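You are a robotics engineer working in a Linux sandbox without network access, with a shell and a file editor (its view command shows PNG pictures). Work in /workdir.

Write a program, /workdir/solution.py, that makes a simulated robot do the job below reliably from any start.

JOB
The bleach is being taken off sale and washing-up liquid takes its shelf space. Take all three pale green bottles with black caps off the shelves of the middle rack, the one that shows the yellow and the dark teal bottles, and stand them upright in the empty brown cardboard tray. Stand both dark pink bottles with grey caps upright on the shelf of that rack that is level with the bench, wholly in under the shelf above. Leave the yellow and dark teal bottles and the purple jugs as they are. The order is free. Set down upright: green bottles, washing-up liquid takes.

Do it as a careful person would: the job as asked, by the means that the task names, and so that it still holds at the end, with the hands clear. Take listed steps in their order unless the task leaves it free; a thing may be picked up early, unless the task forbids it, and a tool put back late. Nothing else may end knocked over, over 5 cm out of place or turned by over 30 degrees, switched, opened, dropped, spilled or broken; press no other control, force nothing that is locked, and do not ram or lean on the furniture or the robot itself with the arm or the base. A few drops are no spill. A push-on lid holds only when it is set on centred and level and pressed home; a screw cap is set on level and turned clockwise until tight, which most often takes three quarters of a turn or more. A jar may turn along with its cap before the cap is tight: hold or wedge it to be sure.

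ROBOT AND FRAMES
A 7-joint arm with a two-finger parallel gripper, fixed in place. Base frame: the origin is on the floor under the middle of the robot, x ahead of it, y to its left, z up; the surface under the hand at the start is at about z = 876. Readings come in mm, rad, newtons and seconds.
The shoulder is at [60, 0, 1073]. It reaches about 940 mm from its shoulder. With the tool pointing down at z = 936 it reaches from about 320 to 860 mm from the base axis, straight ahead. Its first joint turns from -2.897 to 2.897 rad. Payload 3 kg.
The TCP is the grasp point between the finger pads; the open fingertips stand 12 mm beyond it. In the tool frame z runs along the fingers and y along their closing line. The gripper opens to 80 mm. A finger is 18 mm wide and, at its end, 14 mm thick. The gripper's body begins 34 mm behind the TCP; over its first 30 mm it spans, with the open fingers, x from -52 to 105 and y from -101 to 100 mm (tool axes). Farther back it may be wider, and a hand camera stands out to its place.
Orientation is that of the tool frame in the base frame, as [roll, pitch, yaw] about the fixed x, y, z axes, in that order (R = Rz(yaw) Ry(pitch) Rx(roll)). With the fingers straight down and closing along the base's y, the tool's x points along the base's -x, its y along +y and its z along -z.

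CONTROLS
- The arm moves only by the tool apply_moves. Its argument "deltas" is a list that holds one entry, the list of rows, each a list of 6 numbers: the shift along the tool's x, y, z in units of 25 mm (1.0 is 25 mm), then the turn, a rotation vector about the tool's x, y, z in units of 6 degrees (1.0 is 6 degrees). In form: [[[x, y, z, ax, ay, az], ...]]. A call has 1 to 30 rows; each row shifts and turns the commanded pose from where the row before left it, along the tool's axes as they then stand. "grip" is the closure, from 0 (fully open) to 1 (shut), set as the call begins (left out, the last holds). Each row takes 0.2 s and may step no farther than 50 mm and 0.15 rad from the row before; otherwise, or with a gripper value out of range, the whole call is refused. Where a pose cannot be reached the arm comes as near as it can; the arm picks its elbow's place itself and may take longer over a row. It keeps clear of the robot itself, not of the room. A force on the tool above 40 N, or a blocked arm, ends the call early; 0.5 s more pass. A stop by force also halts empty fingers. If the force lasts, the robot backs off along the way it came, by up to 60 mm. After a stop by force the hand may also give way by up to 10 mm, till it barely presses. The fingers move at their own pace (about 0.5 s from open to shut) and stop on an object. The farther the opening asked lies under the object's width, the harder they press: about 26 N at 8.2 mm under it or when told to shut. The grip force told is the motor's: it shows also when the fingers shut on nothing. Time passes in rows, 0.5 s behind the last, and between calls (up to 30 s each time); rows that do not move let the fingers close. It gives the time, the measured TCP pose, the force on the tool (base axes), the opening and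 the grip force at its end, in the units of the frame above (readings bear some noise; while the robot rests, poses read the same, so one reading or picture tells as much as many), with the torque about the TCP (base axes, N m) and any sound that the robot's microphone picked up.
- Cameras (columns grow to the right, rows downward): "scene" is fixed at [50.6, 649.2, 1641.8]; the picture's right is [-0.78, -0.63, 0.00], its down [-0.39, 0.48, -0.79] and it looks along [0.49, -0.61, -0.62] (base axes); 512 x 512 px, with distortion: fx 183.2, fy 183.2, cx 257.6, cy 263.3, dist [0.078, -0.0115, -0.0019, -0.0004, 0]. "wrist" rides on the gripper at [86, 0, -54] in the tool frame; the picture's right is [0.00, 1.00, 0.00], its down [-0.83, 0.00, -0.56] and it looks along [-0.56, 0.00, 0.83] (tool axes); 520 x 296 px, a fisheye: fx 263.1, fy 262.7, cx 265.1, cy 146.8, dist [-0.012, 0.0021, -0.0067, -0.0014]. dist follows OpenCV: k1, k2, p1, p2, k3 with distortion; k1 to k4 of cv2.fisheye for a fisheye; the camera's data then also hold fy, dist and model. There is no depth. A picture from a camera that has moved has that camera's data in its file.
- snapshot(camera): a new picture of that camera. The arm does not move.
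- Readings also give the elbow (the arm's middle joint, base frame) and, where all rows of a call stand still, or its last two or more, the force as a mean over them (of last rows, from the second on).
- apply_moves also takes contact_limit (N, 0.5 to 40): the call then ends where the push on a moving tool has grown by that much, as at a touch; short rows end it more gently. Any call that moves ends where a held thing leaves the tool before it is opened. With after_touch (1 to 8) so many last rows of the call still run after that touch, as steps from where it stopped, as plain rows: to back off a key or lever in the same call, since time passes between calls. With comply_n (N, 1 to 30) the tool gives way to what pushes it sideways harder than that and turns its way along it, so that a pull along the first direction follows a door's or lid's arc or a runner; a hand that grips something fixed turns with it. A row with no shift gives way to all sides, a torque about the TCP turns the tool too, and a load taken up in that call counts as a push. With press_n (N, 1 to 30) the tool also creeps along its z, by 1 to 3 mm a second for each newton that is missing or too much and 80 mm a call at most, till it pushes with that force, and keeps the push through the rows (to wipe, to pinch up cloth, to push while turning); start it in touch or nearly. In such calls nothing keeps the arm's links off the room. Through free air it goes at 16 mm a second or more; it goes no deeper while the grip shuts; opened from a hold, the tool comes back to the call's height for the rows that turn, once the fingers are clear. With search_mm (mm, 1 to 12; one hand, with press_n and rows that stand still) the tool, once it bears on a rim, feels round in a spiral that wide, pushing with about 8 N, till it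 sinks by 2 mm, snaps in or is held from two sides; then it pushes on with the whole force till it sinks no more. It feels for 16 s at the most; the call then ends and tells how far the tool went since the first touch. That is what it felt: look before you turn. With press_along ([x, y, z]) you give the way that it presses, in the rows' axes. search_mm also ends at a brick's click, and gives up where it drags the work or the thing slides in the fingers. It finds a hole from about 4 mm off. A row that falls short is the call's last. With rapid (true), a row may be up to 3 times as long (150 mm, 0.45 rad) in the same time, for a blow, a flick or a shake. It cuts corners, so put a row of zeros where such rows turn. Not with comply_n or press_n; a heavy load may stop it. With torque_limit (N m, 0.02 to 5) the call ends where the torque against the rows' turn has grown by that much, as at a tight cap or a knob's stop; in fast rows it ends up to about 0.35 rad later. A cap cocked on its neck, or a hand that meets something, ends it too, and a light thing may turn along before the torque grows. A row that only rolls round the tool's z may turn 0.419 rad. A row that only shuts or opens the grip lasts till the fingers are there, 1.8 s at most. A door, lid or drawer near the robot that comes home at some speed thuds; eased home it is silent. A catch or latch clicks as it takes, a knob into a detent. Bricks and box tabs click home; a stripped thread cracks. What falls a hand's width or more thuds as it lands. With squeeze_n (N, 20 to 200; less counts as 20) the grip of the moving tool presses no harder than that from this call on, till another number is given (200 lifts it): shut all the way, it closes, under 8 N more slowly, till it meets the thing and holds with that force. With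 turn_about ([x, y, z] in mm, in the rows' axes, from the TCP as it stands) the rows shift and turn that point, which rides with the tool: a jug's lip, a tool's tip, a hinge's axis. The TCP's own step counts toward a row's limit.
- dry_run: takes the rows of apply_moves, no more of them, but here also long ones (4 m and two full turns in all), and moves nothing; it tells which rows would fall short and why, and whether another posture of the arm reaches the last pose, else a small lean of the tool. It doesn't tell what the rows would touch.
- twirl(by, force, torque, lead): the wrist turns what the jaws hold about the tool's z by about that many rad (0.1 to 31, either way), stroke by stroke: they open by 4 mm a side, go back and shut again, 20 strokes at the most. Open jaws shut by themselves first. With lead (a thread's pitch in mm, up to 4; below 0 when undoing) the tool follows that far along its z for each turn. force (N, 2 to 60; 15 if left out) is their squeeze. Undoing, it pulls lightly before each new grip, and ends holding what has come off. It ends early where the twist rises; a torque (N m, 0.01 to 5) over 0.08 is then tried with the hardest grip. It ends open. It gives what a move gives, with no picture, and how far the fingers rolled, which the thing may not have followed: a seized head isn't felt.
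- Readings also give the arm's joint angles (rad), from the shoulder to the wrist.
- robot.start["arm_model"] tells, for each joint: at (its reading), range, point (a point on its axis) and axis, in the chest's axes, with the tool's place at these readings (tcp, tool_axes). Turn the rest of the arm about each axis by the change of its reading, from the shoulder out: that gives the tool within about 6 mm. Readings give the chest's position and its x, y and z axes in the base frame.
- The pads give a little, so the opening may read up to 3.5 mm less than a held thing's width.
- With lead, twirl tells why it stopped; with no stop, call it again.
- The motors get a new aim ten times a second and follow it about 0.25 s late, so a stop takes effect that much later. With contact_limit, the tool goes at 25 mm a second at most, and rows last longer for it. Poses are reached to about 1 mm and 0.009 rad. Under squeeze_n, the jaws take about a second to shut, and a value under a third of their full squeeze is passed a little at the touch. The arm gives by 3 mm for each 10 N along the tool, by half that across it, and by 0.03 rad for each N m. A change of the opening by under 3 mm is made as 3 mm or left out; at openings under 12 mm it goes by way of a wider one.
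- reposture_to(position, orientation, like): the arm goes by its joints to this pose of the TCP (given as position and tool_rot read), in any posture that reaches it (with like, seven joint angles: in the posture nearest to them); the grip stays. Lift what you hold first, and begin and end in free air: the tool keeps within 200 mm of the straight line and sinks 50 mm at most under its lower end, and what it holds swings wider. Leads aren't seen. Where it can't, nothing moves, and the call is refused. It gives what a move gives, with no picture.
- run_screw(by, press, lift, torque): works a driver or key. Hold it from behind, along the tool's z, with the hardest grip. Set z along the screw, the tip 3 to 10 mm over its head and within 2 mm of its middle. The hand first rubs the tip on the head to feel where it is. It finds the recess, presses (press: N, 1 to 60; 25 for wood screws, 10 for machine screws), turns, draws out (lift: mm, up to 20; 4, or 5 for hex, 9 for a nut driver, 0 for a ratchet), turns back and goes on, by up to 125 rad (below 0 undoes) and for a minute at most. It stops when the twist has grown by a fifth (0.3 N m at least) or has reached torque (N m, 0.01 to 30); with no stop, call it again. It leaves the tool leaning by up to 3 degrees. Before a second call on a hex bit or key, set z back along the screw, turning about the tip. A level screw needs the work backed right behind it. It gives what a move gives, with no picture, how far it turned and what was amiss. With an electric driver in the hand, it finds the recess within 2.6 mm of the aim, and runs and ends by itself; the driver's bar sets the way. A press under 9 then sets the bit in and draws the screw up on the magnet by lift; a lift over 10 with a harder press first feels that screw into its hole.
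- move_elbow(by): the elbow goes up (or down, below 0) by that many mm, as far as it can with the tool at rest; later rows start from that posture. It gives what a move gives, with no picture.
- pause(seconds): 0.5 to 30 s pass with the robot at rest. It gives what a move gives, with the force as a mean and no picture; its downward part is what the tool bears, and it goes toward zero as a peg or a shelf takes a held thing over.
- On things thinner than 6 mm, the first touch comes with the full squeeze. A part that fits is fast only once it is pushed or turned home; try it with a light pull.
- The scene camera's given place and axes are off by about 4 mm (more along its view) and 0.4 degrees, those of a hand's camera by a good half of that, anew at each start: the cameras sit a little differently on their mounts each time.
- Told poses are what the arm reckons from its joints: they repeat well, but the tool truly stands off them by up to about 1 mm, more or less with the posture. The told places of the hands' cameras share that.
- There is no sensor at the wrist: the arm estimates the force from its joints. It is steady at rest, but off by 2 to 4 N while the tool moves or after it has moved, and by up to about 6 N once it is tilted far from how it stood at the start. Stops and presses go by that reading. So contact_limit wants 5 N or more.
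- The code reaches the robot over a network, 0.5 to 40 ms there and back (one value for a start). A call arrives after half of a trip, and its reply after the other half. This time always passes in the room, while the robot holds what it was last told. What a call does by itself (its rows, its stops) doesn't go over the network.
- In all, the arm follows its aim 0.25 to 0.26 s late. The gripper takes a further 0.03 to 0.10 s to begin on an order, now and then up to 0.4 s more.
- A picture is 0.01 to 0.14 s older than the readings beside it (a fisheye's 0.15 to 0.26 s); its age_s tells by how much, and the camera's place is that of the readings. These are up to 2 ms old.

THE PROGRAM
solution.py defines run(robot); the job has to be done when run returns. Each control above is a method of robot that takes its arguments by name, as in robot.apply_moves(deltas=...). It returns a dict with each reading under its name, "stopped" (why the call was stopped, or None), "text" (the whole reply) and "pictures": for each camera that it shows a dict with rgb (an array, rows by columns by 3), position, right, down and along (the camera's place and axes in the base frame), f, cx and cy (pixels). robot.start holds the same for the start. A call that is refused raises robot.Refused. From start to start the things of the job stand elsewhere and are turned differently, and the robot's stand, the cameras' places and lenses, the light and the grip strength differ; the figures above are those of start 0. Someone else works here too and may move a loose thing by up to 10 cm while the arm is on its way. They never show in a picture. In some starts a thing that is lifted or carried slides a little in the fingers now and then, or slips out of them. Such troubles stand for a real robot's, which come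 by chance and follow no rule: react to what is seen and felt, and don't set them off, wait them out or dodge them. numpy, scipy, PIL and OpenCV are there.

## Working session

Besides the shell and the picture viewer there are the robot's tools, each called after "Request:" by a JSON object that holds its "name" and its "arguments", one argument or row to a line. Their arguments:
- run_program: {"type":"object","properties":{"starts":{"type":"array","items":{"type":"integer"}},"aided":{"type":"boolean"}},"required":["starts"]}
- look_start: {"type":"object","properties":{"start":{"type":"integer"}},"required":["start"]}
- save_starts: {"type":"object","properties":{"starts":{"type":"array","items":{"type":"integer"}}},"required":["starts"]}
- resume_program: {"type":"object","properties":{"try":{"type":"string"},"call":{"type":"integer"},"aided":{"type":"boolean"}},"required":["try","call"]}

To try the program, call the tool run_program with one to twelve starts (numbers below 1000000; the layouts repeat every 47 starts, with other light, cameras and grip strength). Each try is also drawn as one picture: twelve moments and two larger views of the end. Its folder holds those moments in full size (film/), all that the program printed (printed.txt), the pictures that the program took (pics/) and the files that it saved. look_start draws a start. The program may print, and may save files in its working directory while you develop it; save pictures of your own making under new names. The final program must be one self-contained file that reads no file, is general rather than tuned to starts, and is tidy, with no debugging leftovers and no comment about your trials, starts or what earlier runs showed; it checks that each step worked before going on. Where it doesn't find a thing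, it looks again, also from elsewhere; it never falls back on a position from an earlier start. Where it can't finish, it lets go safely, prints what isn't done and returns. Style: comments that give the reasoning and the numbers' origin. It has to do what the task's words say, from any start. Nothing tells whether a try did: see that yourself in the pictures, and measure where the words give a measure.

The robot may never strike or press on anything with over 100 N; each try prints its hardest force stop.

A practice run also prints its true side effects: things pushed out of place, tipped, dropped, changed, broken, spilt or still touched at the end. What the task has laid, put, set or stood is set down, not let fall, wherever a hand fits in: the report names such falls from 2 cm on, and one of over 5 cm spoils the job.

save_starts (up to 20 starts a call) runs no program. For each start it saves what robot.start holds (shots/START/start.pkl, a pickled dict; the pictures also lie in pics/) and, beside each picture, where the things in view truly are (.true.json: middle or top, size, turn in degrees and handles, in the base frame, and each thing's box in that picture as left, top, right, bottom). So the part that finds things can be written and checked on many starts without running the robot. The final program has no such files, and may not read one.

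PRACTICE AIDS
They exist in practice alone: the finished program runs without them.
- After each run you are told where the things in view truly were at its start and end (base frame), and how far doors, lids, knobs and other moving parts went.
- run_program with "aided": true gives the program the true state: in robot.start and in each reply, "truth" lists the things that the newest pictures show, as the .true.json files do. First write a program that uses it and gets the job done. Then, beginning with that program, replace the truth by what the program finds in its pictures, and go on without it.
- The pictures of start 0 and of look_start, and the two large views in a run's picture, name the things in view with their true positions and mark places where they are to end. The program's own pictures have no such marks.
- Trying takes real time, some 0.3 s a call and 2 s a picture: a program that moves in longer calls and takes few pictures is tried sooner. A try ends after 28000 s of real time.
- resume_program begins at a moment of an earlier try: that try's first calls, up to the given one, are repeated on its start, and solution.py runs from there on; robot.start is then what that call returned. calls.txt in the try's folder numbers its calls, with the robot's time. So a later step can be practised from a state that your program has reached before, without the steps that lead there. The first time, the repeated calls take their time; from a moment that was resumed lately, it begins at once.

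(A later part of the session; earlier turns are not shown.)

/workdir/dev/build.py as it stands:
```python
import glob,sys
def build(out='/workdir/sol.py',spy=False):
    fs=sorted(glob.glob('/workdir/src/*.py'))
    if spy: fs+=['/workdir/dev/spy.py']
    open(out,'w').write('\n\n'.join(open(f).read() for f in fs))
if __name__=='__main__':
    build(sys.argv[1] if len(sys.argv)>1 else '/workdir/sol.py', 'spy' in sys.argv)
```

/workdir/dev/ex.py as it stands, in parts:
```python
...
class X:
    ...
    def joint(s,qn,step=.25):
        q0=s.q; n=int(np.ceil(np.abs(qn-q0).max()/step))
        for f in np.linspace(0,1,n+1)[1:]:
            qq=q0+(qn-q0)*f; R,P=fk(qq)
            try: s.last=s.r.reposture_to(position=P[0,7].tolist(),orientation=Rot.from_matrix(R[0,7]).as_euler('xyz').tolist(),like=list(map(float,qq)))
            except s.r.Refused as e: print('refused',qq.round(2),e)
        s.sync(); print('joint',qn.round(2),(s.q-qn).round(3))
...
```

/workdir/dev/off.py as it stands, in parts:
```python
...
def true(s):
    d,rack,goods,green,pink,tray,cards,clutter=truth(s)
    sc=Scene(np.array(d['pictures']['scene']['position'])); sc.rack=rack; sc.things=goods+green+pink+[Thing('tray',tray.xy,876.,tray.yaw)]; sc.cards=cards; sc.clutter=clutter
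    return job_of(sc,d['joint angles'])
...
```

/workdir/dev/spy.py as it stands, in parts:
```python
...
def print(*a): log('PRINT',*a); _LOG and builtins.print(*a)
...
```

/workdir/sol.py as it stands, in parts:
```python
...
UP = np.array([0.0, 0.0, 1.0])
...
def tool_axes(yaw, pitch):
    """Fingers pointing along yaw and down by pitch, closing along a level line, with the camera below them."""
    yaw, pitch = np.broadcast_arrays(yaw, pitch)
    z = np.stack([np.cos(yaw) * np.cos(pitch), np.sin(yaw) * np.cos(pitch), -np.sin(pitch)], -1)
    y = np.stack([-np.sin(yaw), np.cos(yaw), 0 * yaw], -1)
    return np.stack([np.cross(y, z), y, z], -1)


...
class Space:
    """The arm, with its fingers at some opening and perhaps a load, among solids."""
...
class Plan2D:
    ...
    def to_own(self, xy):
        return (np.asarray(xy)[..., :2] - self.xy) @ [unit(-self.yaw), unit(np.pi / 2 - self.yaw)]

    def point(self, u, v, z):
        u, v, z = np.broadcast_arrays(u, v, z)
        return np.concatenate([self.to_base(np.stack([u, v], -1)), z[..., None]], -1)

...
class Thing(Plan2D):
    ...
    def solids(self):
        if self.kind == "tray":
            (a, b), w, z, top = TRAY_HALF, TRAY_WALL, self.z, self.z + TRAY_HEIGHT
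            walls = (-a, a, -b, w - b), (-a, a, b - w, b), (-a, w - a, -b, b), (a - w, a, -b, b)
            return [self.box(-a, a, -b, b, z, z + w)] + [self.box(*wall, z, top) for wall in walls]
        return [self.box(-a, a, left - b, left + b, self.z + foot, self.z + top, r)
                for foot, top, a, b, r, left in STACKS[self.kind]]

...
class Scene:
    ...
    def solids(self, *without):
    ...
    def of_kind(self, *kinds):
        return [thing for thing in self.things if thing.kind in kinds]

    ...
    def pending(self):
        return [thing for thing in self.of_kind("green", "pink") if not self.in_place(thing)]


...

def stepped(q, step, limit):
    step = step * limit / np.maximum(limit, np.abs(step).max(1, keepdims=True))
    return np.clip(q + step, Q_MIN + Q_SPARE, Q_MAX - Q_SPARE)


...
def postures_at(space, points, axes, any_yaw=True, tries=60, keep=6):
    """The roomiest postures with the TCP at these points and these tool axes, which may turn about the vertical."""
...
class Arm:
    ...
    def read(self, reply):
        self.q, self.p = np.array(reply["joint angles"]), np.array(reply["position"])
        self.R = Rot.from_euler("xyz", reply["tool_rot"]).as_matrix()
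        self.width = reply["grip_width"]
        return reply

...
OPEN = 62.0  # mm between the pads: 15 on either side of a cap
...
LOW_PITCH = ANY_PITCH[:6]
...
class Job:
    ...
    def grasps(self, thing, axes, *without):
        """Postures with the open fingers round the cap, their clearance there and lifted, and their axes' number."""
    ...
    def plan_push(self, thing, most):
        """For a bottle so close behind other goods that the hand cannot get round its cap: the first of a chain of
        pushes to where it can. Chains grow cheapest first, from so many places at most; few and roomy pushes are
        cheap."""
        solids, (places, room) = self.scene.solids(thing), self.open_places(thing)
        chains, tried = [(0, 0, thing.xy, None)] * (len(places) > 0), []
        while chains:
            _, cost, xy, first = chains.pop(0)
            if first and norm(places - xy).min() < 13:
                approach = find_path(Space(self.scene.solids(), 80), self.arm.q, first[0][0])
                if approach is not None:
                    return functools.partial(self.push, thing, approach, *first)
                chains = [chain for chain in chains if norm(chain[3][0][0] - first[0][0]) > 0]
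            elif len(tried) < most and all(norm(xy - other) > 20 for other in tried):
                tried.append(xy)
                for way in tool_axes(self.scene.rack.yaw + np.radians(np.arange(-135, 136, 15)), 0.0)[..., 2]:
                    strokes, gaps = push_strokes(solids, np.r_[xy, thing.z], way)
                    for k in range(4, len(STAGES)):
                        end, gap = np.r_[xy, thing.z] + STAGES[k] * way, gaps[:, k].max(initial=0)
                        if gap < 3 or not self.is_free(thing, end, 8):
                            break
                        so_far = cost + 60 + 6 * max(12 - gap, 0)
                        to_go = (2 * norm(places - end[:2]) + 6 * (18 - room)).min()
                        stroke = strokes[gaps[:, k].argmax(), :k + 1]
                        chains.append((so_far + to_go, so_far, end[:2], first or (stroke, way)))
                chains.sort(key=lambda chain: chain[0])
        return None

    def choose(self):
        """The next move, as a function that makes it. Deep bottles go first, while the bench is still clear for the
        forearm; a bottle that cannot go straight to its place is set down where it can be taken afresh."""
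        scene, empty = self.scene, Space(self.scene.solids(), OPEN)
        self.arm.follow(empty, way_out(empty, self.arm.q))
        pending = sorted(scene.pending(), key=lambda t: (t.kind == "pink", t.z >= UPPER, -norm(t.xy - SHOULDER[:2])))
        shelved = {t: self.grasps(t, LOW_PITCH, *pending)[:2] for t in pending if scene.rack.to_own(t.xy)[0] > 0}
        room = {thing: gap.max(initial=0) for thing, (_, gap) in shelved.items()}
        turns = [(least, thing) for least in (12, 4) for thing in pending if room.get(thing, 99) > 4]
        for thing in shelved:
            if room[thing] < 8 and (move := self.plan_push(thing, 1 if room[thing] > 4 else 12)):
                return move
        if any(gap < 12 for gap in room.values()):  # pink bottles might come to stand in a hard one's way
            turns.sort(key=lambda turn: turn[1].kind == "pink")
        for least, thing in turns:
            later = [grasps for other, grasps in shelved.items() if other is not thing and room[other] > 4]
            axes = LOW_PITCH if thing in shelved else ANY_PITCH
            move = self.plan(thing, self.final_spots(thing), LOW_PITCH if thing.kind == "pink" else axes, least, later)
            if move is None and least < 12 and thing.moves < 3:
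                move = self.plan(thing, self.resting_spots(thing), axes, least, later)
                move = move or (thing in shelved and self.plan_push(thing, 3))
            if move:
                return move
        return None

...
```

```bash
cd /workdir && export OMP_NUM_THREADS=1 && cat > dev/t62.py <<'E'
from t56 import *
P=[-24,-18,-12,-6,0,6,14]
FL=tool_axes(0.0,np.radians(P))@np.diag([-1,-1,1])
for s in [int(a) for a in sys.argv[1:]]:
    j=true(s); sc=j.scene; r=sc.rack
    for th in sc.of_kind('green'):
        q,gap,aim=j.grasps(th,LOW_PITCH,*[t for t in sc.pending() if t is not th]); b=gap.max(initial=-99)
        if b>13: continue
        q,gap,aim=j.grasps(th,FL,*[t for t in sc.pending() if t is not th])
        print(s,r.to_own(th.xy).round(),'U'*int(th.z>1000),'now %.0f'%b,'flipped',[int(gap[aim==k].max(initial=-99)) for k in range(len(P))],flush=True)
E
(python3 dev/t62.py $(seq 0 21) > /tmp/a.txt 2>&1 &); python3 dev/t62.py 23 24 25 26 $(seq 29 39) 41 43 44 45 46 > /tmp/b.txt 2>&1; sleep 15; cat /tmp/a.txt /tmp/b.txt
```

```text
0 [ 225. -144.]  now 1 flipped [4, 5, 5, 5, -99, -1, 0]
2 [243. -71.]  now 10 flipped [-99, -99, -99, -99, 5, 7, 6]
6 [ 201. -220.]  now -99 flipped [-15, -99, -99, -99, -99, -99, -99]
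11 [ 217. -350.]  now 13 flipped [-78, -99, -99, 16, 11, 9, 6]
15 [ 232. -164.]  now 6 flipped [-25, 0, 0, -7, 2, 3, 6]
17 [ 180. -179.]  now -99 flipped [-99, -99, -99, -99, -99, -99, -99]
17 [182. 183.]  now -29 flipped [-2, 2, 6, 8, 0, -99, -99]
19 [ 189. -180.]  now -99 flipped [-99, -99, -99, -99, -99, -99, -99]
21 [252. -22.] U now 12 flipped [12, 12, 9, 11, 7, 1, -99]
29 [  57. -456.]  now 10 flipped [9, 9, 7, 8, 9, 9, 6]
30 [ 190. -214.]  now -5 flipped [27, 15, 7, 2, -99, -99, -99]
35 [ 250. -365.]  now 12 flipped [-51, -52, -99, 16, 5, 8, 6]
36 [ 202. -161.]  now -14 flipped [0, 0, -99, 0, -99, -99, -99]
37 [ 135. -493.]  now 10 flipped [9, 7, 6, 6, 5, 7, 6]
38 [ 242. -209.]  now 7 flipped [13, 6, -99, -99, -99, 2, 0]
45 [ 225. -184.]  now -4 flipped [-9, -11, -99, -99, -11, -99, -3]
46 [ 178. -200.]  now -99 flipped [-99, -99, -99, -99, -99, -99, -99]
```

```bash
cd /workdir && export OMP_NUM_THREADS=1 && cat > dev/t63.py <<'E'
from t56 import *
s=int(sys.argv[1]); j=true(s); sc=j.scene; r=sc.rack; at=eval(sys.argv[2])
FL=tool_axes(0.0,np.radians([-18,-6]))@np.diag([-1,-1,1])
us=np.arange(140,301,20); vs=np.arange(-140,101,20)+round(at[1],-1)
u,v=np.meshgrid(us,vs,indexing='ij'); P=r.point(u,v,876.).reshape(-1,3)
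out=[]
for A in (LOW_PITCH[[0,2]],FL):
    caps=np.repeat(P,2,0)+(198+7.5)*UP
    _,gap,aim=postures_at(Space(sc.solids(*sc.pending()),OPEN),caps,np.tile(A,(len(P),1,1)),tries=40)
    room=np.full(len(P),-9.); np.maximum.at(room,aim//2,gap); out.append(room.reshape(u.shape))
print('    ',*['%5d'%x for x in vs])
for a,r0,r1 in zip(us,*out): print('%4d'%a,*['%2d/%2d'%x for x in zip(r0,r1)])
E
python3 dev/t63.py 17 "(180,-179)" & python3 dev/t59.py 17 "(180,-179)" "[(190,-150),(192,-136)]" > /tmp/b.txt; wait; cat /tmp/b.txt | cut -c1-200
```

```text
      -320  -300  -280  -260  -240  -220  -200  -180  -160  -140  -120  -100   -80
 140 27/25 18/16 10/ 9  3/ 1 -2/-5 -9/-9 -9/-9 -9/-9 -9/-9 -9/-9 -9/-9  1/-7 11/ 4
 160 19/15 11/10  3/ 2 -3/-4 -9/-9 -9/-9 -9/-9 -9/-9 -9/-9 -9/-9  1/-9  7/-2 16/ 5
 180 15/ 9  8/ 5  0/ 0 -9/-9 -9/-9 -9/-9 -9/-9 -9/-9 -9/-9 -9/-9  9/-9 17/-8 17/ 0
 200 14/11  9/ 8  6/ 3 -9/-5 -9/-9 -9/-9 -9/-9 -9/-9 -9/-9 -9/-9  2/-9 17/-8 17/-1
 220 12/ 9  9/ 9  5/ 5  2/-1 -6/-9 -9/-9 -9/-9 -9/-9 -9/-9 -9/-9  4/-9 15/ 0 17/ 5
 240 -9/-9 -9/-9  5/ 2 -7/ 5 -6/-9 -9/-9 -9/-9 -9/-9 -9/-9  5/-9 15/10 19/10 23/13
 260 -9/-9 -9/-9 -9/-9 -9/-9 -9/-9 -9/-9 -9/-9 -9/-9  4/-9 13/-9 17/13 26/18 33/20
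 280 -9/-9 -9/-9 -9/-9 -9/-9 -9/-9 -9/-9 -9/-9 -9/-9 -9/-9 -9/-9 -9/-9 -9/-9 24/-9
 300 -9/-9 -9/-9 -9/-9 -9/-9 -9/-9 -9/-9 -9/-9 -9/-9 -9/-9 -9/-9 -9/-9 -9/-9 -9/-9
from [ 180. -179.]
-150 1 [  4   2   2   2   2   2   2   2  -2 -99] yaw -68 pitch 15 up [-4  9 -3] [(7, [-40, -14, -72], 20, -2), (7, [0, -78, -56], 20, 3)]
-135 1 [ 15  13  13  13  13  13  10   5   1 -99] yaw -69 pitch 18 up [-4  9 -3] [(7, [-40, -14, -72], 20, 1), (7, [0, -73, -84], 20, 4)]
-120 2 [21 19 17 16 15 14 10  6  3 -1] yaw -70 pitch 20 up [-4  9 -3] [(7, [-40, -14, -72], 20, -1), (7, [0, -73, -84], 20, 1)]
-105 2 [21 18 16 15 14 13 10  9  6  4] yaw -71 pitch 24 up [-3  8 -4] [(7, [0, -73, -84], 20, 4), (7, [-40, -14, -72], 20, 5)]
 -90 1 [21 18 16 16 14 12 11  8  6  4] yaw -71 pitch 24 up [-4  8 -4] [(5, [0, 0, 6], 20, 4), (7, [8, -89, -46], 1, 4)]
 -75 1 [17 15 14 12 10  9  8  7  5  1] yaw -70 pitch 23 up [-4  8 -4] [(5, [0, 0, 6], 20, 1), (7, [8, -89, -46], 1, 2)]
  60 4 [17 13 10  7  5  5  4  1 -2 -3] yaw 51 pitch 18 up [-4 -9 -3] [(7, [8, 89, -46], 1, 1), (7, [0, 73, -84], 20, 3)]
  75 2 [21 18 15 10  6  4  3  3  1 -1] yaw 51 pitch 19 up [-3 -9 -3] [(7, [8, 89, -46], 1, 1), (7, [-40, 14, -72], 20, 3)]
  90 3 [21 19 16 14  9  5  2  0 -1 -3] yaw 50 pitch 17 up [-3 -9 -3] [(7, [-40, 14, -72], 20, 0), (7, [0, 73, -84], 20, 3)]
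 105 2 [17 16 15 14 11  6  2 -1 -4 -8] yaw 50 pitch 15 up [-3 -9 -3] [(7, [-40, 14, -72], 20, -1), (7, [0, 73, -84], 20, 1)]
 120 4 [  7   7   7   7   7   7   2  -2  -7 -12] yaw 50 pitch 14 up [-3 -9 -2] [(7, [-40, 14, -72], 20, 2), (7, [0, 73, -84], 20, 5)]
from [ 190 -150]
-135 8 [9 8 8 8 8 8 8 8 8 5] yaw -58 pitch 17 up [-5  8 -3] [(7, [-40, -14, -72], 20, 5), (7, [-8, -89, -46], 20, 8)]
-120 8 [23 18 16 16 16 16 15 14 12  7] yaw -60 pitch 19 up [-5  8 -3] [(7, [-40, -14, -72], 20, 7), (7, [-8, -89, -46], 20, 12)]
-105 8 [28 22 18 18 17 17 15 14 14 12] yaw -61 pitch 21 up [-4  8 -4] [(7, [-40, -14, -72], 20, 12), (7, [0, -73, -84], 20, 13)]
 -90 8 [26 20 17 16 16 16 15 15 13 11] yaw -62 pitch 24 up [-4  8 -4] [(7, [8, -89, -46], 1, 11), (5, [0, 0, 6], 20, 13)]
 -75 8 [22 18 16 16 16 15 14 12 11  8] yaw -60 pitch 24 up [-4  8 -4] [(7, [8, -89, -46], 1, 8), (5, [0, 0, 6], 20, 10)]
 -60 8 [20 18 17 15 13 12 11 10  9  7] yaw -59 pitch 23 up [-5  8 -4] [(7, [8, -89, -46], 1, 6), (5, [0, 0, 6], 20, 8)]
 -45 8 [10  8  7  7  7  7  7  7  7  7] yaw -64 pitch 28 up [ 6 -6 -5] [(7, [0, 73, -84], 20, 9), (5, [0, 0, 6], 20, 9)]
  90 1 [ 12  10   9   6   4   2   0  -4  -8 -11] yaw 53 pitch 9 up [ -2 -10  -2] [(6, [0, 0, 80], 20, 0), (7, [8, 89, -46], 1, 1)]
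 105 2 [  8   8   8   7   6   4   1  -3  -7 -11] yaw 53 pitch 8 up [ -2 -10  -1] [(6, [0, 0, 80], 20, 1), (7, [-40, 14, -72], 20, 2)]
from [ 192 -136]
-135 8 [  9   6   6   6   6   6   6   5  -1 -99] yaw -55 pitch 35 up [-7  4 -6] [(7, [-8, -89, -46], 20, -1), (7, [0, -78, -56], 20, 2)]
-120 8 [22 18 15 15 15 14 14 14 14 11] yaw -52 pitch 19 up [-5  8 -3] [(7, [-40, -14, -72], 20, 11), (7, [-8, -89, -46], 20, 15)]
-105 8 [28 22 17 17 17 17 17 15 14 14] yaw -53 pitch 20 up [-5  8 -3] [(7, [-40, -14, -72], 20, 14), (7, [8, -89, -46], 1, 16)]
 -90 8 [30 23 18 18 17 17 16 16 15 13] yaw -55 pitch 23 up [-4  8 -4] [(7, [8, -89, -46], 1, 13), (5, [0, 0, 6], 20, 18)]
 -75 8 [29 23 18 17 16 16 15 14 12 10] yaw -55 pitch 25 up [-4  8 -4] [(7, [8, -89, -46], 1, 10), (5, [0, 0, 6], 20, 14)]
 -60 8 [22 19 17 16 15 14 13 12 10  9] yaw -53 pitch 24 up [-5  8 -4] [(7, [8, -89, -46], 1, 8), (5, [0, 0, 6], 20, 12)]
 -45 8 [19 18 15 13 11 10 10 10  9  8] yaw -54 pitch 20 up [-5  8 -3] [(7, [8, -89, -46], 1, 8), (7, [0, -78, -56], 1, 12)]
 -15 8 [7 6 5 4 4 4 4 4 4 4] yaw -81 pitch 20 up [ 2  9 -3] [(7, [-8, -89, -46], 1, 17), (7, [-40, 14, -72], 20, 19)]
```

```bash
cd /workdir && python3 - <<'E'
s=open('src/f_job.py').read()
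old=s[s.index("        turns = [(least, thing) for least in (12, 4)"):s.index("        if any(gap < 12 for gap in room.values()):")]
new='''        # Things are found to within 4 mm or so. With no more room than that a bottle has to be pushed first, with
        # less than twice that it is worth a single push, and moves with three times that go before the others.
        for thing in shelved:
            if room[thing] < 8 and (move := self.plan_push(thing, 1 if room[thing] > 4 else 12)):
                return move
        turns = [(least, thing) for least in (12, 4) for thing in pending if room.get(thing, 99) > 4]
'''
s=s.replace(old,new)
s=s.replace('''        pushes to where it can. Chains grow cheapest first, from so many places at most; few and roomy pushes are
        cheap."""''','''        pushes to where it can. Chains grow cheapest first, from so many places at most. Costs are in mm: 60 for each
        push, 6 for each mm of room that is wanting, and twice the way that is left."""''')
open('src/f_job.py','w').write(s)
s=open('src/c_plan.py').read()
s=s.replace('''def stepped(q, step, limit):
''','''def stepped(q, step, limit):
    """The postures after a step that is scaled down to this many rad in any joint."""
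''')
open('src/c_plan.py','w').write(s)
E
python3 dev/build.py sol.py && python3 - <<'E'
import ast,re,collections
src=open('/workdir/sol.py').read(); t=ast.parse(src)
used=collections.Counter(n.id for n in ast.walk(t) if isinstance(n,ast.Name) and isinstance(n.ctx,ast.Load))
used.update(n.attr for n in ast.walk(t) if isinstance(n,ast.Attribute) and isinstance(n.ctx,ast.Load))
for n in ast.walk(t):
    if isinstance(n,(ast.FunctionDef,ast.ClassDef)) and not used[n.name] and n.name not in('run','__init__'): print('unused def',n.name)
    if isinstance(n,ast.Name) and isinstance(n.ctx,ast.Store) and not used[n.id] and n.id!='_': print('unused',n.id,n.lineno)
    if isinstance(n,ast.Attribute) and isinstance(n.ctx,ast.Store) and not used[n.attr]: print('unused attr',n.attr)
    if isinstance(n,ast.FunctionDef):
        loads={m.id for m in ast.walk(n) if isinstance(m,ast.Name) and isinstance(m.ctx,ast.Load)}
        for m in ast.walk(n):
            if isinstance(m,ast.Name) and isinstance(m.ctx,ast.Store) and m.id not in loads and m.id!='_': print('unused local',n.name,m.id)
        for a in n.args.args:
            if a.arg not in loads and a.arg!='self': print('unused arg',n.name,a.arg)
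print(max(map(len,src.split('\n'))),src.count('\n'))
E
sed -n 110,206p src/d1_picture.py; python3 dev/build.py solution.py spy
```

```text
120 1752
def climb(score, start, steps, rounds):
    """The best place near start, and its score: a grid round the best so far, which shrinks once its middle wins."""
    grid = np.indices([3] * len(steps)).reshape(len(steps), -1).T - 1.0
    best, steps = np.array(start, float), np.array(steps, float)
    for _ in range(8 * rounds):
        values = score(best + grid * steps)
        if values.max() > values[len(grid) // 2]:
            best = best + grid[values.argmax()] * steps
            continue
        steps, rounds = steps / 2, rounds - 1
        if rounds == 0:
            break
    return best, values.max()


def peaks(score, size):
    """The indices of a map's local maxima, best first."""
    found = np.argwhere(score == ndimage.maximum_filter(score, size))
    return [tuple(i) for i in found[np.argsort(-score[tuple(found.T)])]]


def beside_edges(edges, span, count):
    """Points along straight edges (one end, other end, way to the brighter side): first all those on the brighter
    side, then their partners."""
    first, last, across = np.array(edges, float).transpose(1, 0, 2)
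    along = first[:, None] + np.linspace(0, 1, count)[:, None] * (last - first)[:, None]
    return np.stack([along + span * across[:, None], along - span * across[:, None]]).reshape(1, -1, 3)


def step_score(picture, layer, points):
    light = picture.sample(layer, points).reshape(len(points), 2, -1)
    return np.tanh(np.where(light.min(1) > 1, light[:, 0] - light[:, 1], 0) / 0.3).sum(1)


# The wrist camera's right, down and along in the tool's axes, and the edges between the open fingers' light metal
# and dark pads, on the side that faces it.
CAMERA_AXES = np.array([[0, 1, 0], [-0.8262, 0, -0.5634], [-0.5634, 0, 0.8262]])
FINGER_EDGES = [edge for s in (-1, 1) for edge in (((9, s * 51, 8.3), (9, s * 49.1, -3.8), (0, s, 0)),
                                                   ((9, s * 47.9, -6.3), (9, s * 39.6, -14.2), (0, s * 0.7, -0.7)))]


def mount_error(pictures):
    """Where the wrist camera truly sits, against its told place and in its own axes, from where it sees the fingers."""
    view, light = pictures[0], np.mean([picture.light for picture in pictures], 0)
    own = (beside_edges(FINGER_EDGES, 0.6, 16) - CAMERA_AT) @ CAMERA_AXES.T

    def score(errors):
        return step_score(view, 1 + light / 3, view.position + (own - errors[:, None]) @ view.axes)

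    errors = np.indices((17, 17, 7)).reshape(3, -1).T * [0.8, 0.8, 2] - [6.4, 6.4, 6]
    return climb(score, errors[score(errors).argmax()], [0.4, 0.4, 1], 3)[0]


# Straight edges of the rack and its bench in the rack's axes. The decks' lips are lighter than the shade under
# them, the floor and the wall than the steel, and where two racks' posts meet there is a dark seam.
BENCH_FRONT, BENCH_END = -397.0, -781.0
LEVEL_EDGES = [((0, -400, z), (0, 400, z), (0, 0, way)) for z, way in ((1218, 1), (1251, -1), (1582, 1))] + [
    ((u, -v, BENCH), (u, v, BENCH), (way, 0, 0))
    for u, v, way in ((BENCH_FRONT, 750, -1), (BENCH_FRONT, 400, -1), (2, 480, -1), (377, 480, 1))]
CROSS_EDGES = [((0, side * v, BENCH + 20), (0, side * v, 1330), (0, side * way, 0)) for side in (-1, 1)
               for v, way in ((496, 1), (535, -1), (541, 1))] + [
    ((BENCH_FRONT, BENCH_END, BENCH), (0, BENCH_END, BENCH), (0, -1, 0))]


def fit_rack(pictures):
    """The rack's front that lays its edges best on the pictures' edges, or None if none fits well. Poses are the
    rack's yaw and the base's u and v; the level edges give the first two, whatever the third."""
    def score(poses, edges=LEVEL_EDGES + CROSS_EDGES, span=3, count=40):
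        own = beside_edges(edges, span, count)
        u, v = own[..., 0] - poses[:, 1:2], own[..., 1] - poses[:, 2:3]
        c, s = np.cos(poses[:, :1]), np.sin(poses[:, :1])
        points = np.stack([c * u - s * v, s * u + c * v, own[..., 2] + 0 * u], -1)
        return sum(step_score(picture, picture.clear_light, points) for picture in pictures)

    grid = np.stack(np.meshgrid(np.radians(np.arange(-90, 90, 0.75)), np.arange(-900, -430, 5), 0), -1)[:, :, 0]
    rough = np.array([score(row, LEVEL_EDGES, 7, 24) for row in grid])
    fits = []
    for peak in peaks(rough, 3)[:30]:
        pose = climb(lambda p: score(np.c_[p, 0 * p[:, 0]], LEVEL_EDGES, 4), grid[peak][:2], [0.007, 3], 2)[0]
        poses = np.array([[*pose, v] for v in np.arange(-BAY, BAY, 3)])
        fits.append(climb(score, poses[score(poses, CROSS_EDGES, 3, 16).argmax()], [0.005, 3, 3], 2))
    (yaw, u, v), best = max(fits, key=lambda fit: fit[1])
    return Plan2D(Plan2D((0, 0), yaw).to_base([-u, -v]), yaw) if best > 200 else None


def refine_rack(pictures, rack):
    """The rack's front again, together with the camera's small turn on its mount. Turns count as mm at 500 mm."""
    own = beside_edges(LEVEL_EDGES + CROSS_EDGES, 2.5, 80)[0]

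    def misfit(x):
        points = Plan2D(rack.xy + x[:2], rack.yaw + x[2] / 500).point(*own.T)
        turned = [points - np.cross(x[3:] @ p.axes / 500, points - p.position - 100 * p.axes[2]) for p in pictures]
        return x[3:] @ x[3:] / 2 - sum(step_score(p, p.clear_light, at[None])[0] for p, at in zip(pictures, turned))

    x = minimize(misfit, np.zeros(6), method="Nelder-Mead",
                 options={"initial_simplex": 2 * np.eye(7, 6, -1), "xatol": 0.1, "fatol": 0.5}).x
    return Plan2D(rack.xy + x[:2], rack.yaw + x[2] / 500), x[3:] / 500
```

Request:
{"name": "run_program", "arguments": {
  "starts": [140,141,143,144,151,156,161,179,177,186],
  "aided": true
}}

```text
start 140: the program ran to its end; ended at 933 s after 543 calls; force stops 0; side effects: none; picture: runs/038_start140/film.png
truly, at the start (base frame, mm): bleach bottle middle [764.0, 431.0, 976.0], turned -150.0 degrees; tray top [346.0, 338.0, 880.0], turned -2.0 degrees; bleach bottle middle [581.0, 608.0, 976.0], turned 177.0 degrees; bleach bottle middle [664.0, 327.0, 1350.0], turned -157.0 degrees; washing-up liquid bottle middle [672.0, -52.0, 982.0], turned -80.0 degrees; centre rack third shelf top [632.0, 582.0, 876.0], turned -45.0 degrees; washing-up liquid bottle middle [163.0, 609.0, 982.0], turned -123.0 degrees; bleach cap middle [664.0, 327.0, 1446.0], turned -157.0 degrees; price card middle [720.0, 222.0, 1583.0], turned -45.0 degrees; floor cleaner cap middle [782.0, 247.0, 1489.0], turned -53.0 degrees; lemon washing powder box middle [665.0, 326.0, 1713.0], turned -44.0 degrees; lemon washing powder box middle [558.0, 436.0, 1713.0], turned -45.0 degrees; floor cleaner jug middle [785.0, 243.0, 1371.0], turned -53.0 degrees; bathroom cleaner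 bottle middle [470.0, 564.0, 1363.0], turned -43.0 degrees
truly, at the end (base frame, mm): bleach bottle middle [246.0, 292.0, 980.0], turned 30.0 degrees; tray top [346.0, 338.0, 880.0], turned -2.0 degrees; bleach bottle middle [444.0, 285.0, 980.0], turned -165.0 degrees; bleach bottle middle [347.0, 386.0, 980.0], turned -92.0 degrees; washing-up liquid bottle middle [769.0, 296.0, 983.0], turned -53.0 degrees; centre rack third shelf top [632.0, 582.0, 876.0], turned -45.0 degrees; washing-up liquid bottle middle [525.0, 540.0, 982.0], turned 174.0 degrees; price card middle [720.0, 222.0, 1583.0], turned -45.0 degrees; floor cleaner cap middle [782.0, 247.0, 1489.0], turned -53.0 degrees; floor cleaner jug middle [785.0, 243.0, 1371.0], turned -53.0 degrees; lavender washing powder box middle [780.0, 214.0, 1713.0], turned -45.0 degrees; lemon washing powder box middle [665.0, 326.0, 1713.0], turned -44.0 degrees; price card middle [793.0, 150.0, 1215.0], turned -45.0 degrees; lemon washing powder box middle [558.0, 436.0, 1713.0], turned -45.0 degrees; floor cleaner cap middle [930.0, 392.0, 1489.0], turned -49.0 degrees; floor cleaner jug middle [933.0, 388.0, 1371.0], turned -49.0 degrees
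truly, parts that move: spray bottle trigger turns from 0 (shut) to 20 (open) degrees: -0 at the start, -0 to -0 on the way, -0 at the end
Looking again: something seems to have been moved.
Done: all five bottles are seen in their places.

start 141: the program ran to its end; ended at 871 s after 519 calls; force stops 0; side effects: none; picture: runs/038_start141/film.png
truly, at the start (base frame, mm): bleach bottle middle [906.0, -222.0, 976.0], turned 15.0 degrees; tray top [412.0, 163.0, 880.0], turned -178.0 degrees; bleach bottle middle [892.0, 71.0, 976.0], turned -87.0 degrees; bleach bottle middle [772.0, 125.0, 1350.0], turned -55.0 degrees; washing-up liquid bottle middle [309.0, -309.0, 982.0], turned -170.0 degrees; centre rack third shelf top [858.0, 215.0, 876.0], turned -90.0 degrees; washing-up liquid bottle middle [486.0, 566.0, 982.0], turned 71.0 degrees; price card middle [666.0, -102.0, 1583.0], turned -90.0 degrees; floor cleaner cap middle [728.0, -128.0, 1489.0], turned -98.0 degrees; lemon washing powder box middle [701.0, 10.0, 1713.0], turned -89.0 degrees; floor cleaner jug middle [727.0, -133.0, 1371.0], turned -98.0 degrees; lavender washing powder box middle [703.0, -150.0, 1713.0], turned -90.0 degrees
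truly, at the end (base frame, mm): bleach bottle middle [516.0, 124.0, 980.0], turned -79.0 degrees; tray top [412.0, 163.0, 880.0], turned -178.0 degrees; bleach bottle middle [509.0, 212.0, 980.0], turned -126.0 degrees; bleach bottle middle [414.0, 116.0, 980.0], turned -75.0 degrees; washing-up liquid bottle middle [748.0, -86.0, 982.0], turned 128.0 degrees; centre rack third shelf top [858.0, 215.0, 876.0], turned -90.0 degrees; washing-up liquid bottle middle [747.0, 266.0, 982.0], turned -29.0 degrees; price card middle [666.0, -102.0, 1583.0], turned -90.0 degrees; floor cleaner cap middle [728.0, -128.0, 1489.0], turned -98.0 degrees; floor cleaner jug middle [727.0, -133.0, 1371.0], turned -98.0 degrees; lavender washing powder box middle [703.0, -150.0, 1713.0], turned -90.0 degrees; lemon washing powder box middle [701.0, 10.0, 1713.0], turned -89.0 degrees; price card middle [666.0, -205.0, 1215.0], turned -90.0 degrees; lemon washing powder box middle [703.0, 164.0, 1713.0], turned -90.0 degrees; floor cleaner cap middle [935.0, -130.0, 1489.0], turned -94.0 degrees; floor cleaner jug middle [935.0, -135.0, 1371.0], turned -94.0 degrees
truly, parts that move: spray bottle trigger turns from 0 (shut) to 20 (open) degrees: -0 at the start, -0 to -0 on the way, -0 at the end
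Looking again: a bottle slipped out of the fingers.
Done: all five bottles are seen in their places.

start 143: the program ran to its end; ended at 771 s after 439 calls; force stops 0; side effects: none; picture: runs/038_start143/film.png
truly, at the start (base frame, mm): bleach bottle middle [754.0, 530.0, 976.0], turned -83.0 degrees; tray top [95.0, 544.0, 880.0], turned -147.0 degrees; bleach bottle middle [472.0, 815.0, 976.0], turned 138.0 degrees; bleach bottle middle [407.0, 658.0, 1350.0], turned -110.0 degrees; washing-up liquid bottle middle [437.0, 331.0, 982.0], turned -85.0 degrees; centre rack third shelf top [385.0, 829.0, 876.0], turned -45.0 degrees; washing-up liquid bottle middle [17.0, 830.0, 982.0], turned -146.0 degrees; price card middle [473.0, 470.0, 1583.0], turned -45.0 degrees
truly, at the end (base frame, mm): bleach bottle middle [110.0, 503.0, 980.0], turned 45.0 degrees; bleach bottle middle [202.0, 561.0, 980.0], turned 56.0 degrees; bleach bottle middle [-13.0, 527.0, 980.0], turned 19.0 degrees; washing-up liquid bottle middle [521.0, 543.0, 982.0], turned -111.0 degrees; centre rack third shelf top [385.0, 829.0, 876.0], turned -45.0 degrees; washing-up liquid bottle middle [310.0, 756.0, 983.0], turned -173.0 degrees; price card middle [473.0, 470.0, 1583.0], turned -45.0 degrees; floor cleaner cap middle [535.0, 495.0, 1489.0], turned -53.0 degrees; floor cleaner jug middle [538.0, 491.0, 1371.0], turned -53.0 degrees; lavender washing powder box middle [532.0, 462.0, 1713.0], turned -45.0 degrees; lemon washing powder box middle [418.0, 573.0, 1713.0], turned -44.0 degrees; price card middle [545.0, 397.0, 1215.0], turned -45.0 degrees; lemon washing powder box middle [310.0, 684.0, 1713.0], turned -45.0 degrees; floor cleaner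 jug middle [686.0, 636.0, 1371.0], turned -49.0 degrees; floor cleaner cap middle [544.0, 793.0, 1489.0], turned -49.0 degrees
truly, parts that move: spray bottle trigger turns from 0 (shut) to 20 (open) degrees: -0 at the start, -0 to -0 on the way, -0 at the end
Done: all five bottles are seen in their places.

start 144: the program ran to its end; ended at 617 s after 365 calls; force stops 0; side effects: none; picture: runs/038_start144/film.png
truly, at the start (base frame, mm): bleach bottle middle [754.0, 301.0, 976.0], turned 97.0 degrees; tray top [322.0, 402.0, 880.0], turned 169.0 degrees; bleach bottle middle [599.0, 568.0, 976.0], turned -103.0 degrees; bleach bottle middle [591.0, 513.0, 1350.0], turned -26.0 degrees; washing-up liquid bottle middle [601.0, -157.0, 982.0], turned 71.0 degrees; washing-up liquid bottle middle [54.0, 484.0, 982.0], turned -122.0 degrees; price card middle [685.0, 258.0, 1583.0], turned -45.0 degrees
truly, at the end (base frame, mm): bleach bottle middle [233.0, 468.0, 980.0], turned 179.0 degrees; tray top [322.0, 402.0, 880.0], turned 169.0 degrees; bleach bottle middle [421.0, 430.0, 980.0], turned -10.0 degrees; bleach bottle middle [213.0, 381.0, 980.0], turned 77.0 degrees; washing-up liquid bottle middle [734.0, 329.0, 982.0], turned 72.0 degrees; centre rack third shelf top [597.0, 617.0, 876.0], turned -45.0 degrees; washing-up liquid bottle middle [519.0, 539.0, 982.0], turned 62.0 degrees; price card middle [685.0, 258.0, 1583.0], turned -45.0 degrees; floor cleaner cap middle [747.0, 283.0, 1489.0], turned -53.0 degrees; floor cleaner jug middle [750.0, 278.0, 1371.0], turned -53.0 degrees; lavender washing powder box middle [745.0, 250.0, 1713.0], turned -45.0 degrees; lemon washing powder box middle [630.0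, 361.0, 1713.0], turned -44.0 degrees; price card middle [757.0, 185.0, 1215.0], turned -45.0 degrees; lemon washing powder box middle [523.0, 472.0, 1713.0], turned -45.0 degrees; floor cleaner jug middle [898.0, 424.0, 1371.0], turned -49.0 degrees; floor cleaner cap middle [757.0, 581.0, 1489.0], turned -49.0 degrees
truly, parts that move: spray bottle trigger turns from 0 (shut) to 20 (open) degrees: -0 at the start, -0 to -0 on the way, -0 at the end
Done: all five bottles are seen in their places.

start 151: the program ran to its end; ended at 549 s after 336 calls; force stops 0; side effects: none; picture: runs/038_start151/film.png
truly, at the start (base frame, mm): bleach bottle middle [872.0, 55.0, 976.0], turned -75.0 degrees; tray top [430.0, 376.0, 880.0], turned 169.0 degrees; bleach bottle middle [728.0, 275.0, 976.0], turned -88.0 degrees; bleach bottle middle [795.0, 45.0, 1350.0], turned 21.0 degrees; washing-up liquid bottle middle [453.0, -165.0, 982.0], turned -149.0 degrees; washing-up liquid bottle middle [503.0, 618.0, 982.0], turned 81.0 degrees
truly, at the end (base frame, mm): bleach bottle middle [439.0, 427.0, 980.0], turned -70.0 degrees; tray top [430.0, 376.0, 880.0], turned 169.0 degrees; bleach bottle middle [530.0, 404.0, 980.0], turned -66.0 degrees; bleach bottle middle [342.0, 441.0, 980.0], turned -20.0 degrees; washing-up liquid bottle middle [704.0, 319.0, 983.0], turned -81.0 degrees; washing-up liquid bottle middle [703.0, 216.0, 982.0], turned 86.0 degrees; price card middle [616.0, -52.0, 1583.0], turned -90.0 degrees; floor cleaner cap middle [678.0, -78.0, 1489.0], turned -98.0 degrees; floor cleaner jug middle [677.0, -83.0, 1371.0], turned -98.0 degrees; lavender washing powder box middle [653.0, -100.0, 1713.0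], turned -90.0 degrees; lemon washing powder box middle [651.0, 60.0, 1713.0], turned -89.0 degrees; price card middle [616.0, -155.0, 1215.0], turned -90.0 degrees; lemon washing powder box middle [653.0, 214.0, 1713.0], turned -90.0 degrees; floor cleaner cap middle [885.0, -80.0, 1489.0], turned -94.0 degrees; floor cleaner jug middle [885.0, -85.0, 1371.0], turned -94.0 degrees; floor cleaner cap middle [896.0, 126.0, 1489.0], turned -94.0 degrees
truly, parts that move: spray bottle trigger turns from 0 (shut) to 20 (open) degrees: -0 at the start, -0 to -0 on the way, -0 at the end
Done: all five bottles are seen in their places.

start 156: the program ran to its end; ended at 749 s after 446 calls; force stops 0; side effects: none; picture: runs/038_start156/film.png
truly, at the start (base frame, mm): bleach bottle middle [742.0, 531.0, 976.0], turned 161.0 degrees; tray top [432.0, 135.0, 880.0], turned 130.0 degrees; bleach bottle middle [600.0, 631.0, 976.0], turned 72.0 degrees; bleach bottle middle [621.0, 402.0, 1350.0], turned 54.0 degrees; washing-up liquid bottle middle [759.0, 49.0, 982.0], turned -33.0 degrees; centre rack third shelf top [597.0, 617.0, 876.0], turned -45.0 degrees; washing-up liquid bottle middle [47.0, 525.0, 982.0], turned 137.0 degrees; price card middle [685.0, 258.0, 1583.0], turned -45.0 degrees
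truly, at the end (base frame, mm): bleach bottle middle [470.0, 170.0, 980.0], turned 97.0 degrees; tray top [432.0, 135.0, 880.0], turned 130.0 degrees; bleach bottle middle [531.0, 90.0, 980.0], turned -38.0 degrees; bleach bottle middle [396.0, 102.0, 980.0], turned 118.0 degrees; washing-up liquid bottle middle [489.0, 583.0, 982.0], turned 17.0 degrees; centre rack third shelf top [597.0, 617.0, 876.0], turned -45.0 degrees; washing-up liquid bottle middle [735.0, 330.0, 983.0], turned 68.0 degrees; price card middle [685.0, 258.0, 1583.0], turned -45.0 degrees; floor cleaner cap middle [747.0, 283.0, 1489.0], turned -53.0 degrees; floor cleaner jug middle [750.0, 278.0, 1371.0], turned -53.0 degrees; lavender washing powder box middle [745.0, 250.0, 1713.0], turned -45.0 degrees; lemon washing powder box middle [630.0, 361.0, 1713.0], turned -44.0 degrees; price card middle [757.0, 185.0, 1215.0], turned -45.0 degrees; lemon washing powder box middle [523.0, 472.0, 1713.0], turned -45.0 degrees; floor cleaner cap middle [894.0, 428.0, 1489.0], turned -49.0 degrees; floor cleaner jug middle [898.0, 424.0, 1371.0], turned -49.0 degrees
truly, parts that move: spray bottle trigger turns from 0 (shut) to 20 (open) degrees: -0 at the start, -0 to -0 on the way, -0 at the end
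Looking again: something seems to have been moved.
Done: all five bottles are seen in their places.

start 161: the program ran to its end; ended at 684 s after 396 calls; force stops 0; side effects: none; picture: runs/038_start161/film.png
truly, at the start (base frame, mm): bleach bottle middle [715.0, 339.0, 976.0], turned 27.0 degrees; tray top [129.0, 389.0, 880.0], turned -40.0 degrees; bleach bottle middle [609.0, 655.0, 976.0], turned 63.0 degrees; bleach bottle middle [391.0, 581.0, 1350.0], turned 50.0 degrees; washing-up liquid bottle middle [518.0, -75.0, 982.0], turned 49.0 degrees; centre rack third shelf top [455.0, 688.0, 876.0], turned -45.0 degrees; washing-up liquid bottle middle [37.0, 637.0, 982.0], turned -123.0 degrees; price card middle [543.0, 329.0, 1583.0], turned -45.0 degrees; floor cleaner cap middle [605.0, 354.0, 1489.0], turned -53.0 degrees; floor cleaner jug middle [608.0, 349.0, 1371.0], turned -53.0 degrees; price card middle [616.0, 256.0, 1215.0], turned -45.0 degrees; washing-up liquid cap middle [518.0, -75.0, 1084.0], turned 49.0 degrees; lavender washing powder box middle [603.0, 321.0, 1713.0], turned -45.0 degrees
truly, at the end (base frame, mm): bleach bottle middle [99.0, 350.0, 980.0], turned 158.0 degrees; bleach bottle middle [77.0, 484.0, 980.0], turned -140.0 degrees; bleach bottle middle [177.0, 289.0, 980.0], turned 133.0 degrees; washing-up liquid bottle middle [591.0, 399.0, 982.0], turned 13.0 degrees; centre rack third shelf top [455.0, 688.0, 876.0], turned -45.0 degrees; washing-up liquid bottle middle [345.0, 647.0, 982.0], turned 151.0 degrees; price card middle [543.0, 329.0, 1583.0], turned -45.0 degrees; floor cleaner cap middle [605.0, 354.0, 1489.0], turned -53.0 degrees; floor cleaner jug middle [608.0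, 349.0, 1371.0], turned -53.0 degrees; lavender washing powder box middle [603.0, 321.0, 1713.0], turned -45.0 degrees; lemon washing powder box middle [488.0, 432.0, 1713.0], turned -44.0 degrees; price card middle [616.0, 256.0, 1215.0], turned -45.0 degrees; lemon washing powder box middle [381.0, 543.0, 1713.0], turned -45.0 degrees; floor cleaner cap middle [753.0, 499.0, 1489.0], turned -49.0 degrees; floor cleaner jug middle [756.0, 495.0, 1371.0], turned -49.0 degrees; floor cleaner cap middle [615.0, 652.0, 1489.0], turned -49.0 degrees
truly, parts that move: spray bottle trigger turns from 0 (shut) to 20 (open) degrees: -0 at the start, -0 to -0 on the way, -0 at the end
Done: all five bottles are seen in their places.

start 179: the program ran to its end; ended at 640 s after 368 calls; force stops 0; side effects: none; picture: runs/038_start179/film.png
truly, at the start (base frame, mm): bleach bottle middle [910.0, 5.0, 976.0], turned 127.0 degrees; tray top [396.0, 166.0, 880.0], turned -82.0 degrees; bleach bottle middle [895.0, 307.0, 976.0], turned -81.0 degrees; bleach bottle middle [801.0, 54.0, 1350.0], turned 161.0 degrees; washing-up liquid bottle middle [617.0, -267.0, 982.0], turned -91.0 degrees; centre rack third shelf top [859.0, 214.0, 876.0], turned -90.0 degrees; washing-up liquid bottle middle [486.0, 416.0, 982.0], turned 3.0 degrees; price card middle [666.0, -102.0, 1583.0], turned -90.0 degrees; floor cleaner cap middle [728.0, -128.0, 1489.0], turned -98.0 degrees; floor cleaner jug middle [727.0, -134.0, 1371.0], turned -98.0 degrees; lemon washing powder box middle [701.0, 10.0, 1713.0], turned -89.0 degrees; bleach cap middle [801.0, 54.0, 1446.0], turned 161.0 degrees; price card middle [666.0, -205.0, 1215.0], turned -90.0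 degrees; lavender washing powder box middle [703.0, -150.0, 1713.0], turned -91.0 degrees; lemon washing powder box middle [703.0, 164.0, 1713.0], turned -90.0 degrees
truly, at the end (base frame, mm): bleach bottle middle [437.0, 171.0, 980.0], turned -36.0 degrees; bleach bottle middle [434.0, 260.0, 980.0], turned 8.0 degrees; bleach bottle middle [338.0, 250.0, 980.0], turned -129.0 degrees; washing-up liquid bottle middle [750.0, 266.0, 982.0], turned -71.0 degrees; centre rack third shelf top [859.0, 214.0, 876.0], turned -90.0 degrees; washing-up liquid bottle middle [744.0, -89.0, 983.0], turned -120.0 degrees; price card middle [666.0, -102.0, 1583.0], turned -90.0 degrees; floor cleaner cap middle [728.0, -128.0, 1489.0], turned -98.0 degrees; floor cleaner jug middle [727.0, -134.0, 1371.0], turned -98.0 degrees; lavender washing powder box middle [703.0, -150.0, 1713.0], turned -91.0 degrees; lemon washing powder box middle [701.0, 10.0, 1713.0], turned -89.0 degrees; price card middle [666.0, -205.0, 1215.0], turned -90.0 degrees; lemon washing powder box middle [703.0, 164.0, 1713.0], turned -90.0 degrees; floor cleaner cap middle [935.0, -130.0, 1489.0], turned -94.0 degrees; floor cleaner jug middle [935.0, -136.0, 1371.0], turned -94.0 degrees; floor cleaner cap middle [946.0, 76.0, 1489.0], turned -94.0 degrees
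truly, parts that move: spray bottle trigger turns from 0 (shut) to 20 (open) degrees: -0 at the start, -0 to -0 on the way, -0 at the end
Done: all five bottles are seen in their places.

start 177: the program ran to its end; ended at 1038 s after 583 calls; force stops 0; side effects: none; picture: runs/038_start177/film.png
truly, at the start (base frame, mm): bleach bottle middle [638.0, -658.0, 976.0], turned -40.0 degrees; tray top [463.0, -36.0, 880.0], turned 65.0 degrees; bleach bottle middle [653.0, -507.0, 976.0], turned 157.0 degrees; bleach bottle middle [747.0, -385.0, 1350.0], turned -86.0 degrees; washing-up liquid bottle middle [126.0, -455.0, 982.0], turned -94.0 degrees; centre rack third shelf top [759.0, -385.0, 876.0], turned -135.0 degrees; washing-up liquid bottle middle [812.0, 176.0, 982.0], turned -49.0 degrees
truly, at the end (base frame, mm): bleach bottle middle [505.0, -56.0, 980.0], turned 64.0 degrees; tray top [463.0, -36.0, 880.0], turned 66.0 degrees; bleach bottle middle [462.0, 75.0, 980.0], turned 153.0 degrees; bleach bottle middle [379.0, -108.0, 980.0], turned -9.0 degrees; washing-up liquid bottle middle [468.0, -504.0, 982.0], turned -94.0 degrees; centre rack third shelf top [759.0, -385.0, 876.0], turned -135.0 degrees; washing-up liquid bottle middle [682.0, -310.0, 982.0], turned -91.0 degrees; price card middle [399.0, -473.0, 1583.0], turned -135.0 degrees; floor cleaner cap middle [424.0, -535.0, 1489.0], turned -143.0 degrees; floor cleaner jug middle [420.0, -538.0, 1371.0], turned -143.0 degrees; lavender washing powder box middle [391.0, -532.0, 1713.0], turned -135.0 degrees; lemon washing powder box middle [503.0, -418.0, 1713.0], turned -134.0 degrees; price card middle [327.0, -545.0, 1215.0], turned -135.0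 degrees; lemon washing powder box middle [613.0, -310.0, 1713.0], turned -135.0 degrees; floor cleaner cap middle [569.0, -682.0, 1489.0], turned -139.0 degrees; floor cleaner jug middle [565.0, -686.0, 1371.0], turned -139.0 degrees
truly, parts that move: spray bottle trigger turns from 0 (shut) to 20 (open) degrees: -0 at the start, -0 to -0 on the way, -0 at the end
Looking again: something seems to have been moved.
Done: all five bottles are seen in their places.

start 186: the program ran to its end; ended at 959 s after 511 calls; force stops 0; side effects: none; picture: runs/038_start186/film.png
truly, at the start (base frame, mm): bleach bottle middle [752.0, 511.0, 976.0], turned 105.0 degrees; tray top [340.0, 350.0, 880.0], turned 55.0 degrees; bleach bottle middle [677.0, 593.0, 976.0], turned 100.0 degrees; bleach bottle middle [617.0, 529.0, 1350.0], turned 24.0 degrees; washing-up liquid bottle middle [443.0, 128.0, 982.0], turned 153.0 degrees; centre rack third shelf top [597.0, 617.0, 876.0], turned -45.0 degrees; washing-up liquid bottle middle [25.0, 433.0, 982.0], turned -108.0 degrees; washing-up liquid cap middle [25.0, 433.0, 1084.0], turned -108.0 degrees; price card middle [308.0, 635.0, 1583.0], turned -45.0 degrees; toilet cleaner cap middle [316.0, 705.0, 1444.0], turned -48.0 degrees
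truly, at the end (base frame, mm): bleach bottle middle [246.0, 295.0, 980.0], turned -132.0 degrees; tray top [340.0, 350.0, 880.0], turned 55.0 degrees; bleach bottle middle [360.0, 453.0, 980.0], turned -104.0 degrees; bleach bottle middle [302.0, 372.0, 980.0], turned 125.0 degrees; washing-up liquid bottle middle [487.0, 578.0, 982.0], turned 151.0 degrees; centre rack third shelf top [597.0, 617.0, 876.0], turned -45.0 degrees; washing-up liquid bottle middle [738.0, 327.0, 982.0], turned 100.0 degrees; price card middle [685.0, 258.0, 1583.0], turned -45.0 degrees; floor cleaner cap middle [747.0, 283.0, 1489.0], turned -53.0 degrees; floor cleaner jug middle [750.0, 278.0, 1371.0], turned -53.0 degrees; lavender washing powder box middle [745.0, 250.0, 1713.0], turned -45.0 degrees; lemon washing powder box middle [630.0, 361.0, 1713.0], turned -44.0 degrees; price card middle [757.0, 185.0, 1215.0], turned -45.0 degrees; lemon washing powder box middle [523.0, 472.0, 1713.0], turned -45.0 degrees; floor cleaner cap middle [894.0, 428.0, 1489.0], turned -49.0 degrees; floor cleaner jug middle [898.0, 424.0, 1371.0], turned -49.0 degrees
truly, parts that move: spray bottle trigger turns from 0 (shut) to 20 (open) degrees: -0 at the start, -0 to -0 on the way, -0 at the end
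Done: all five bottles are seen in their places.
```

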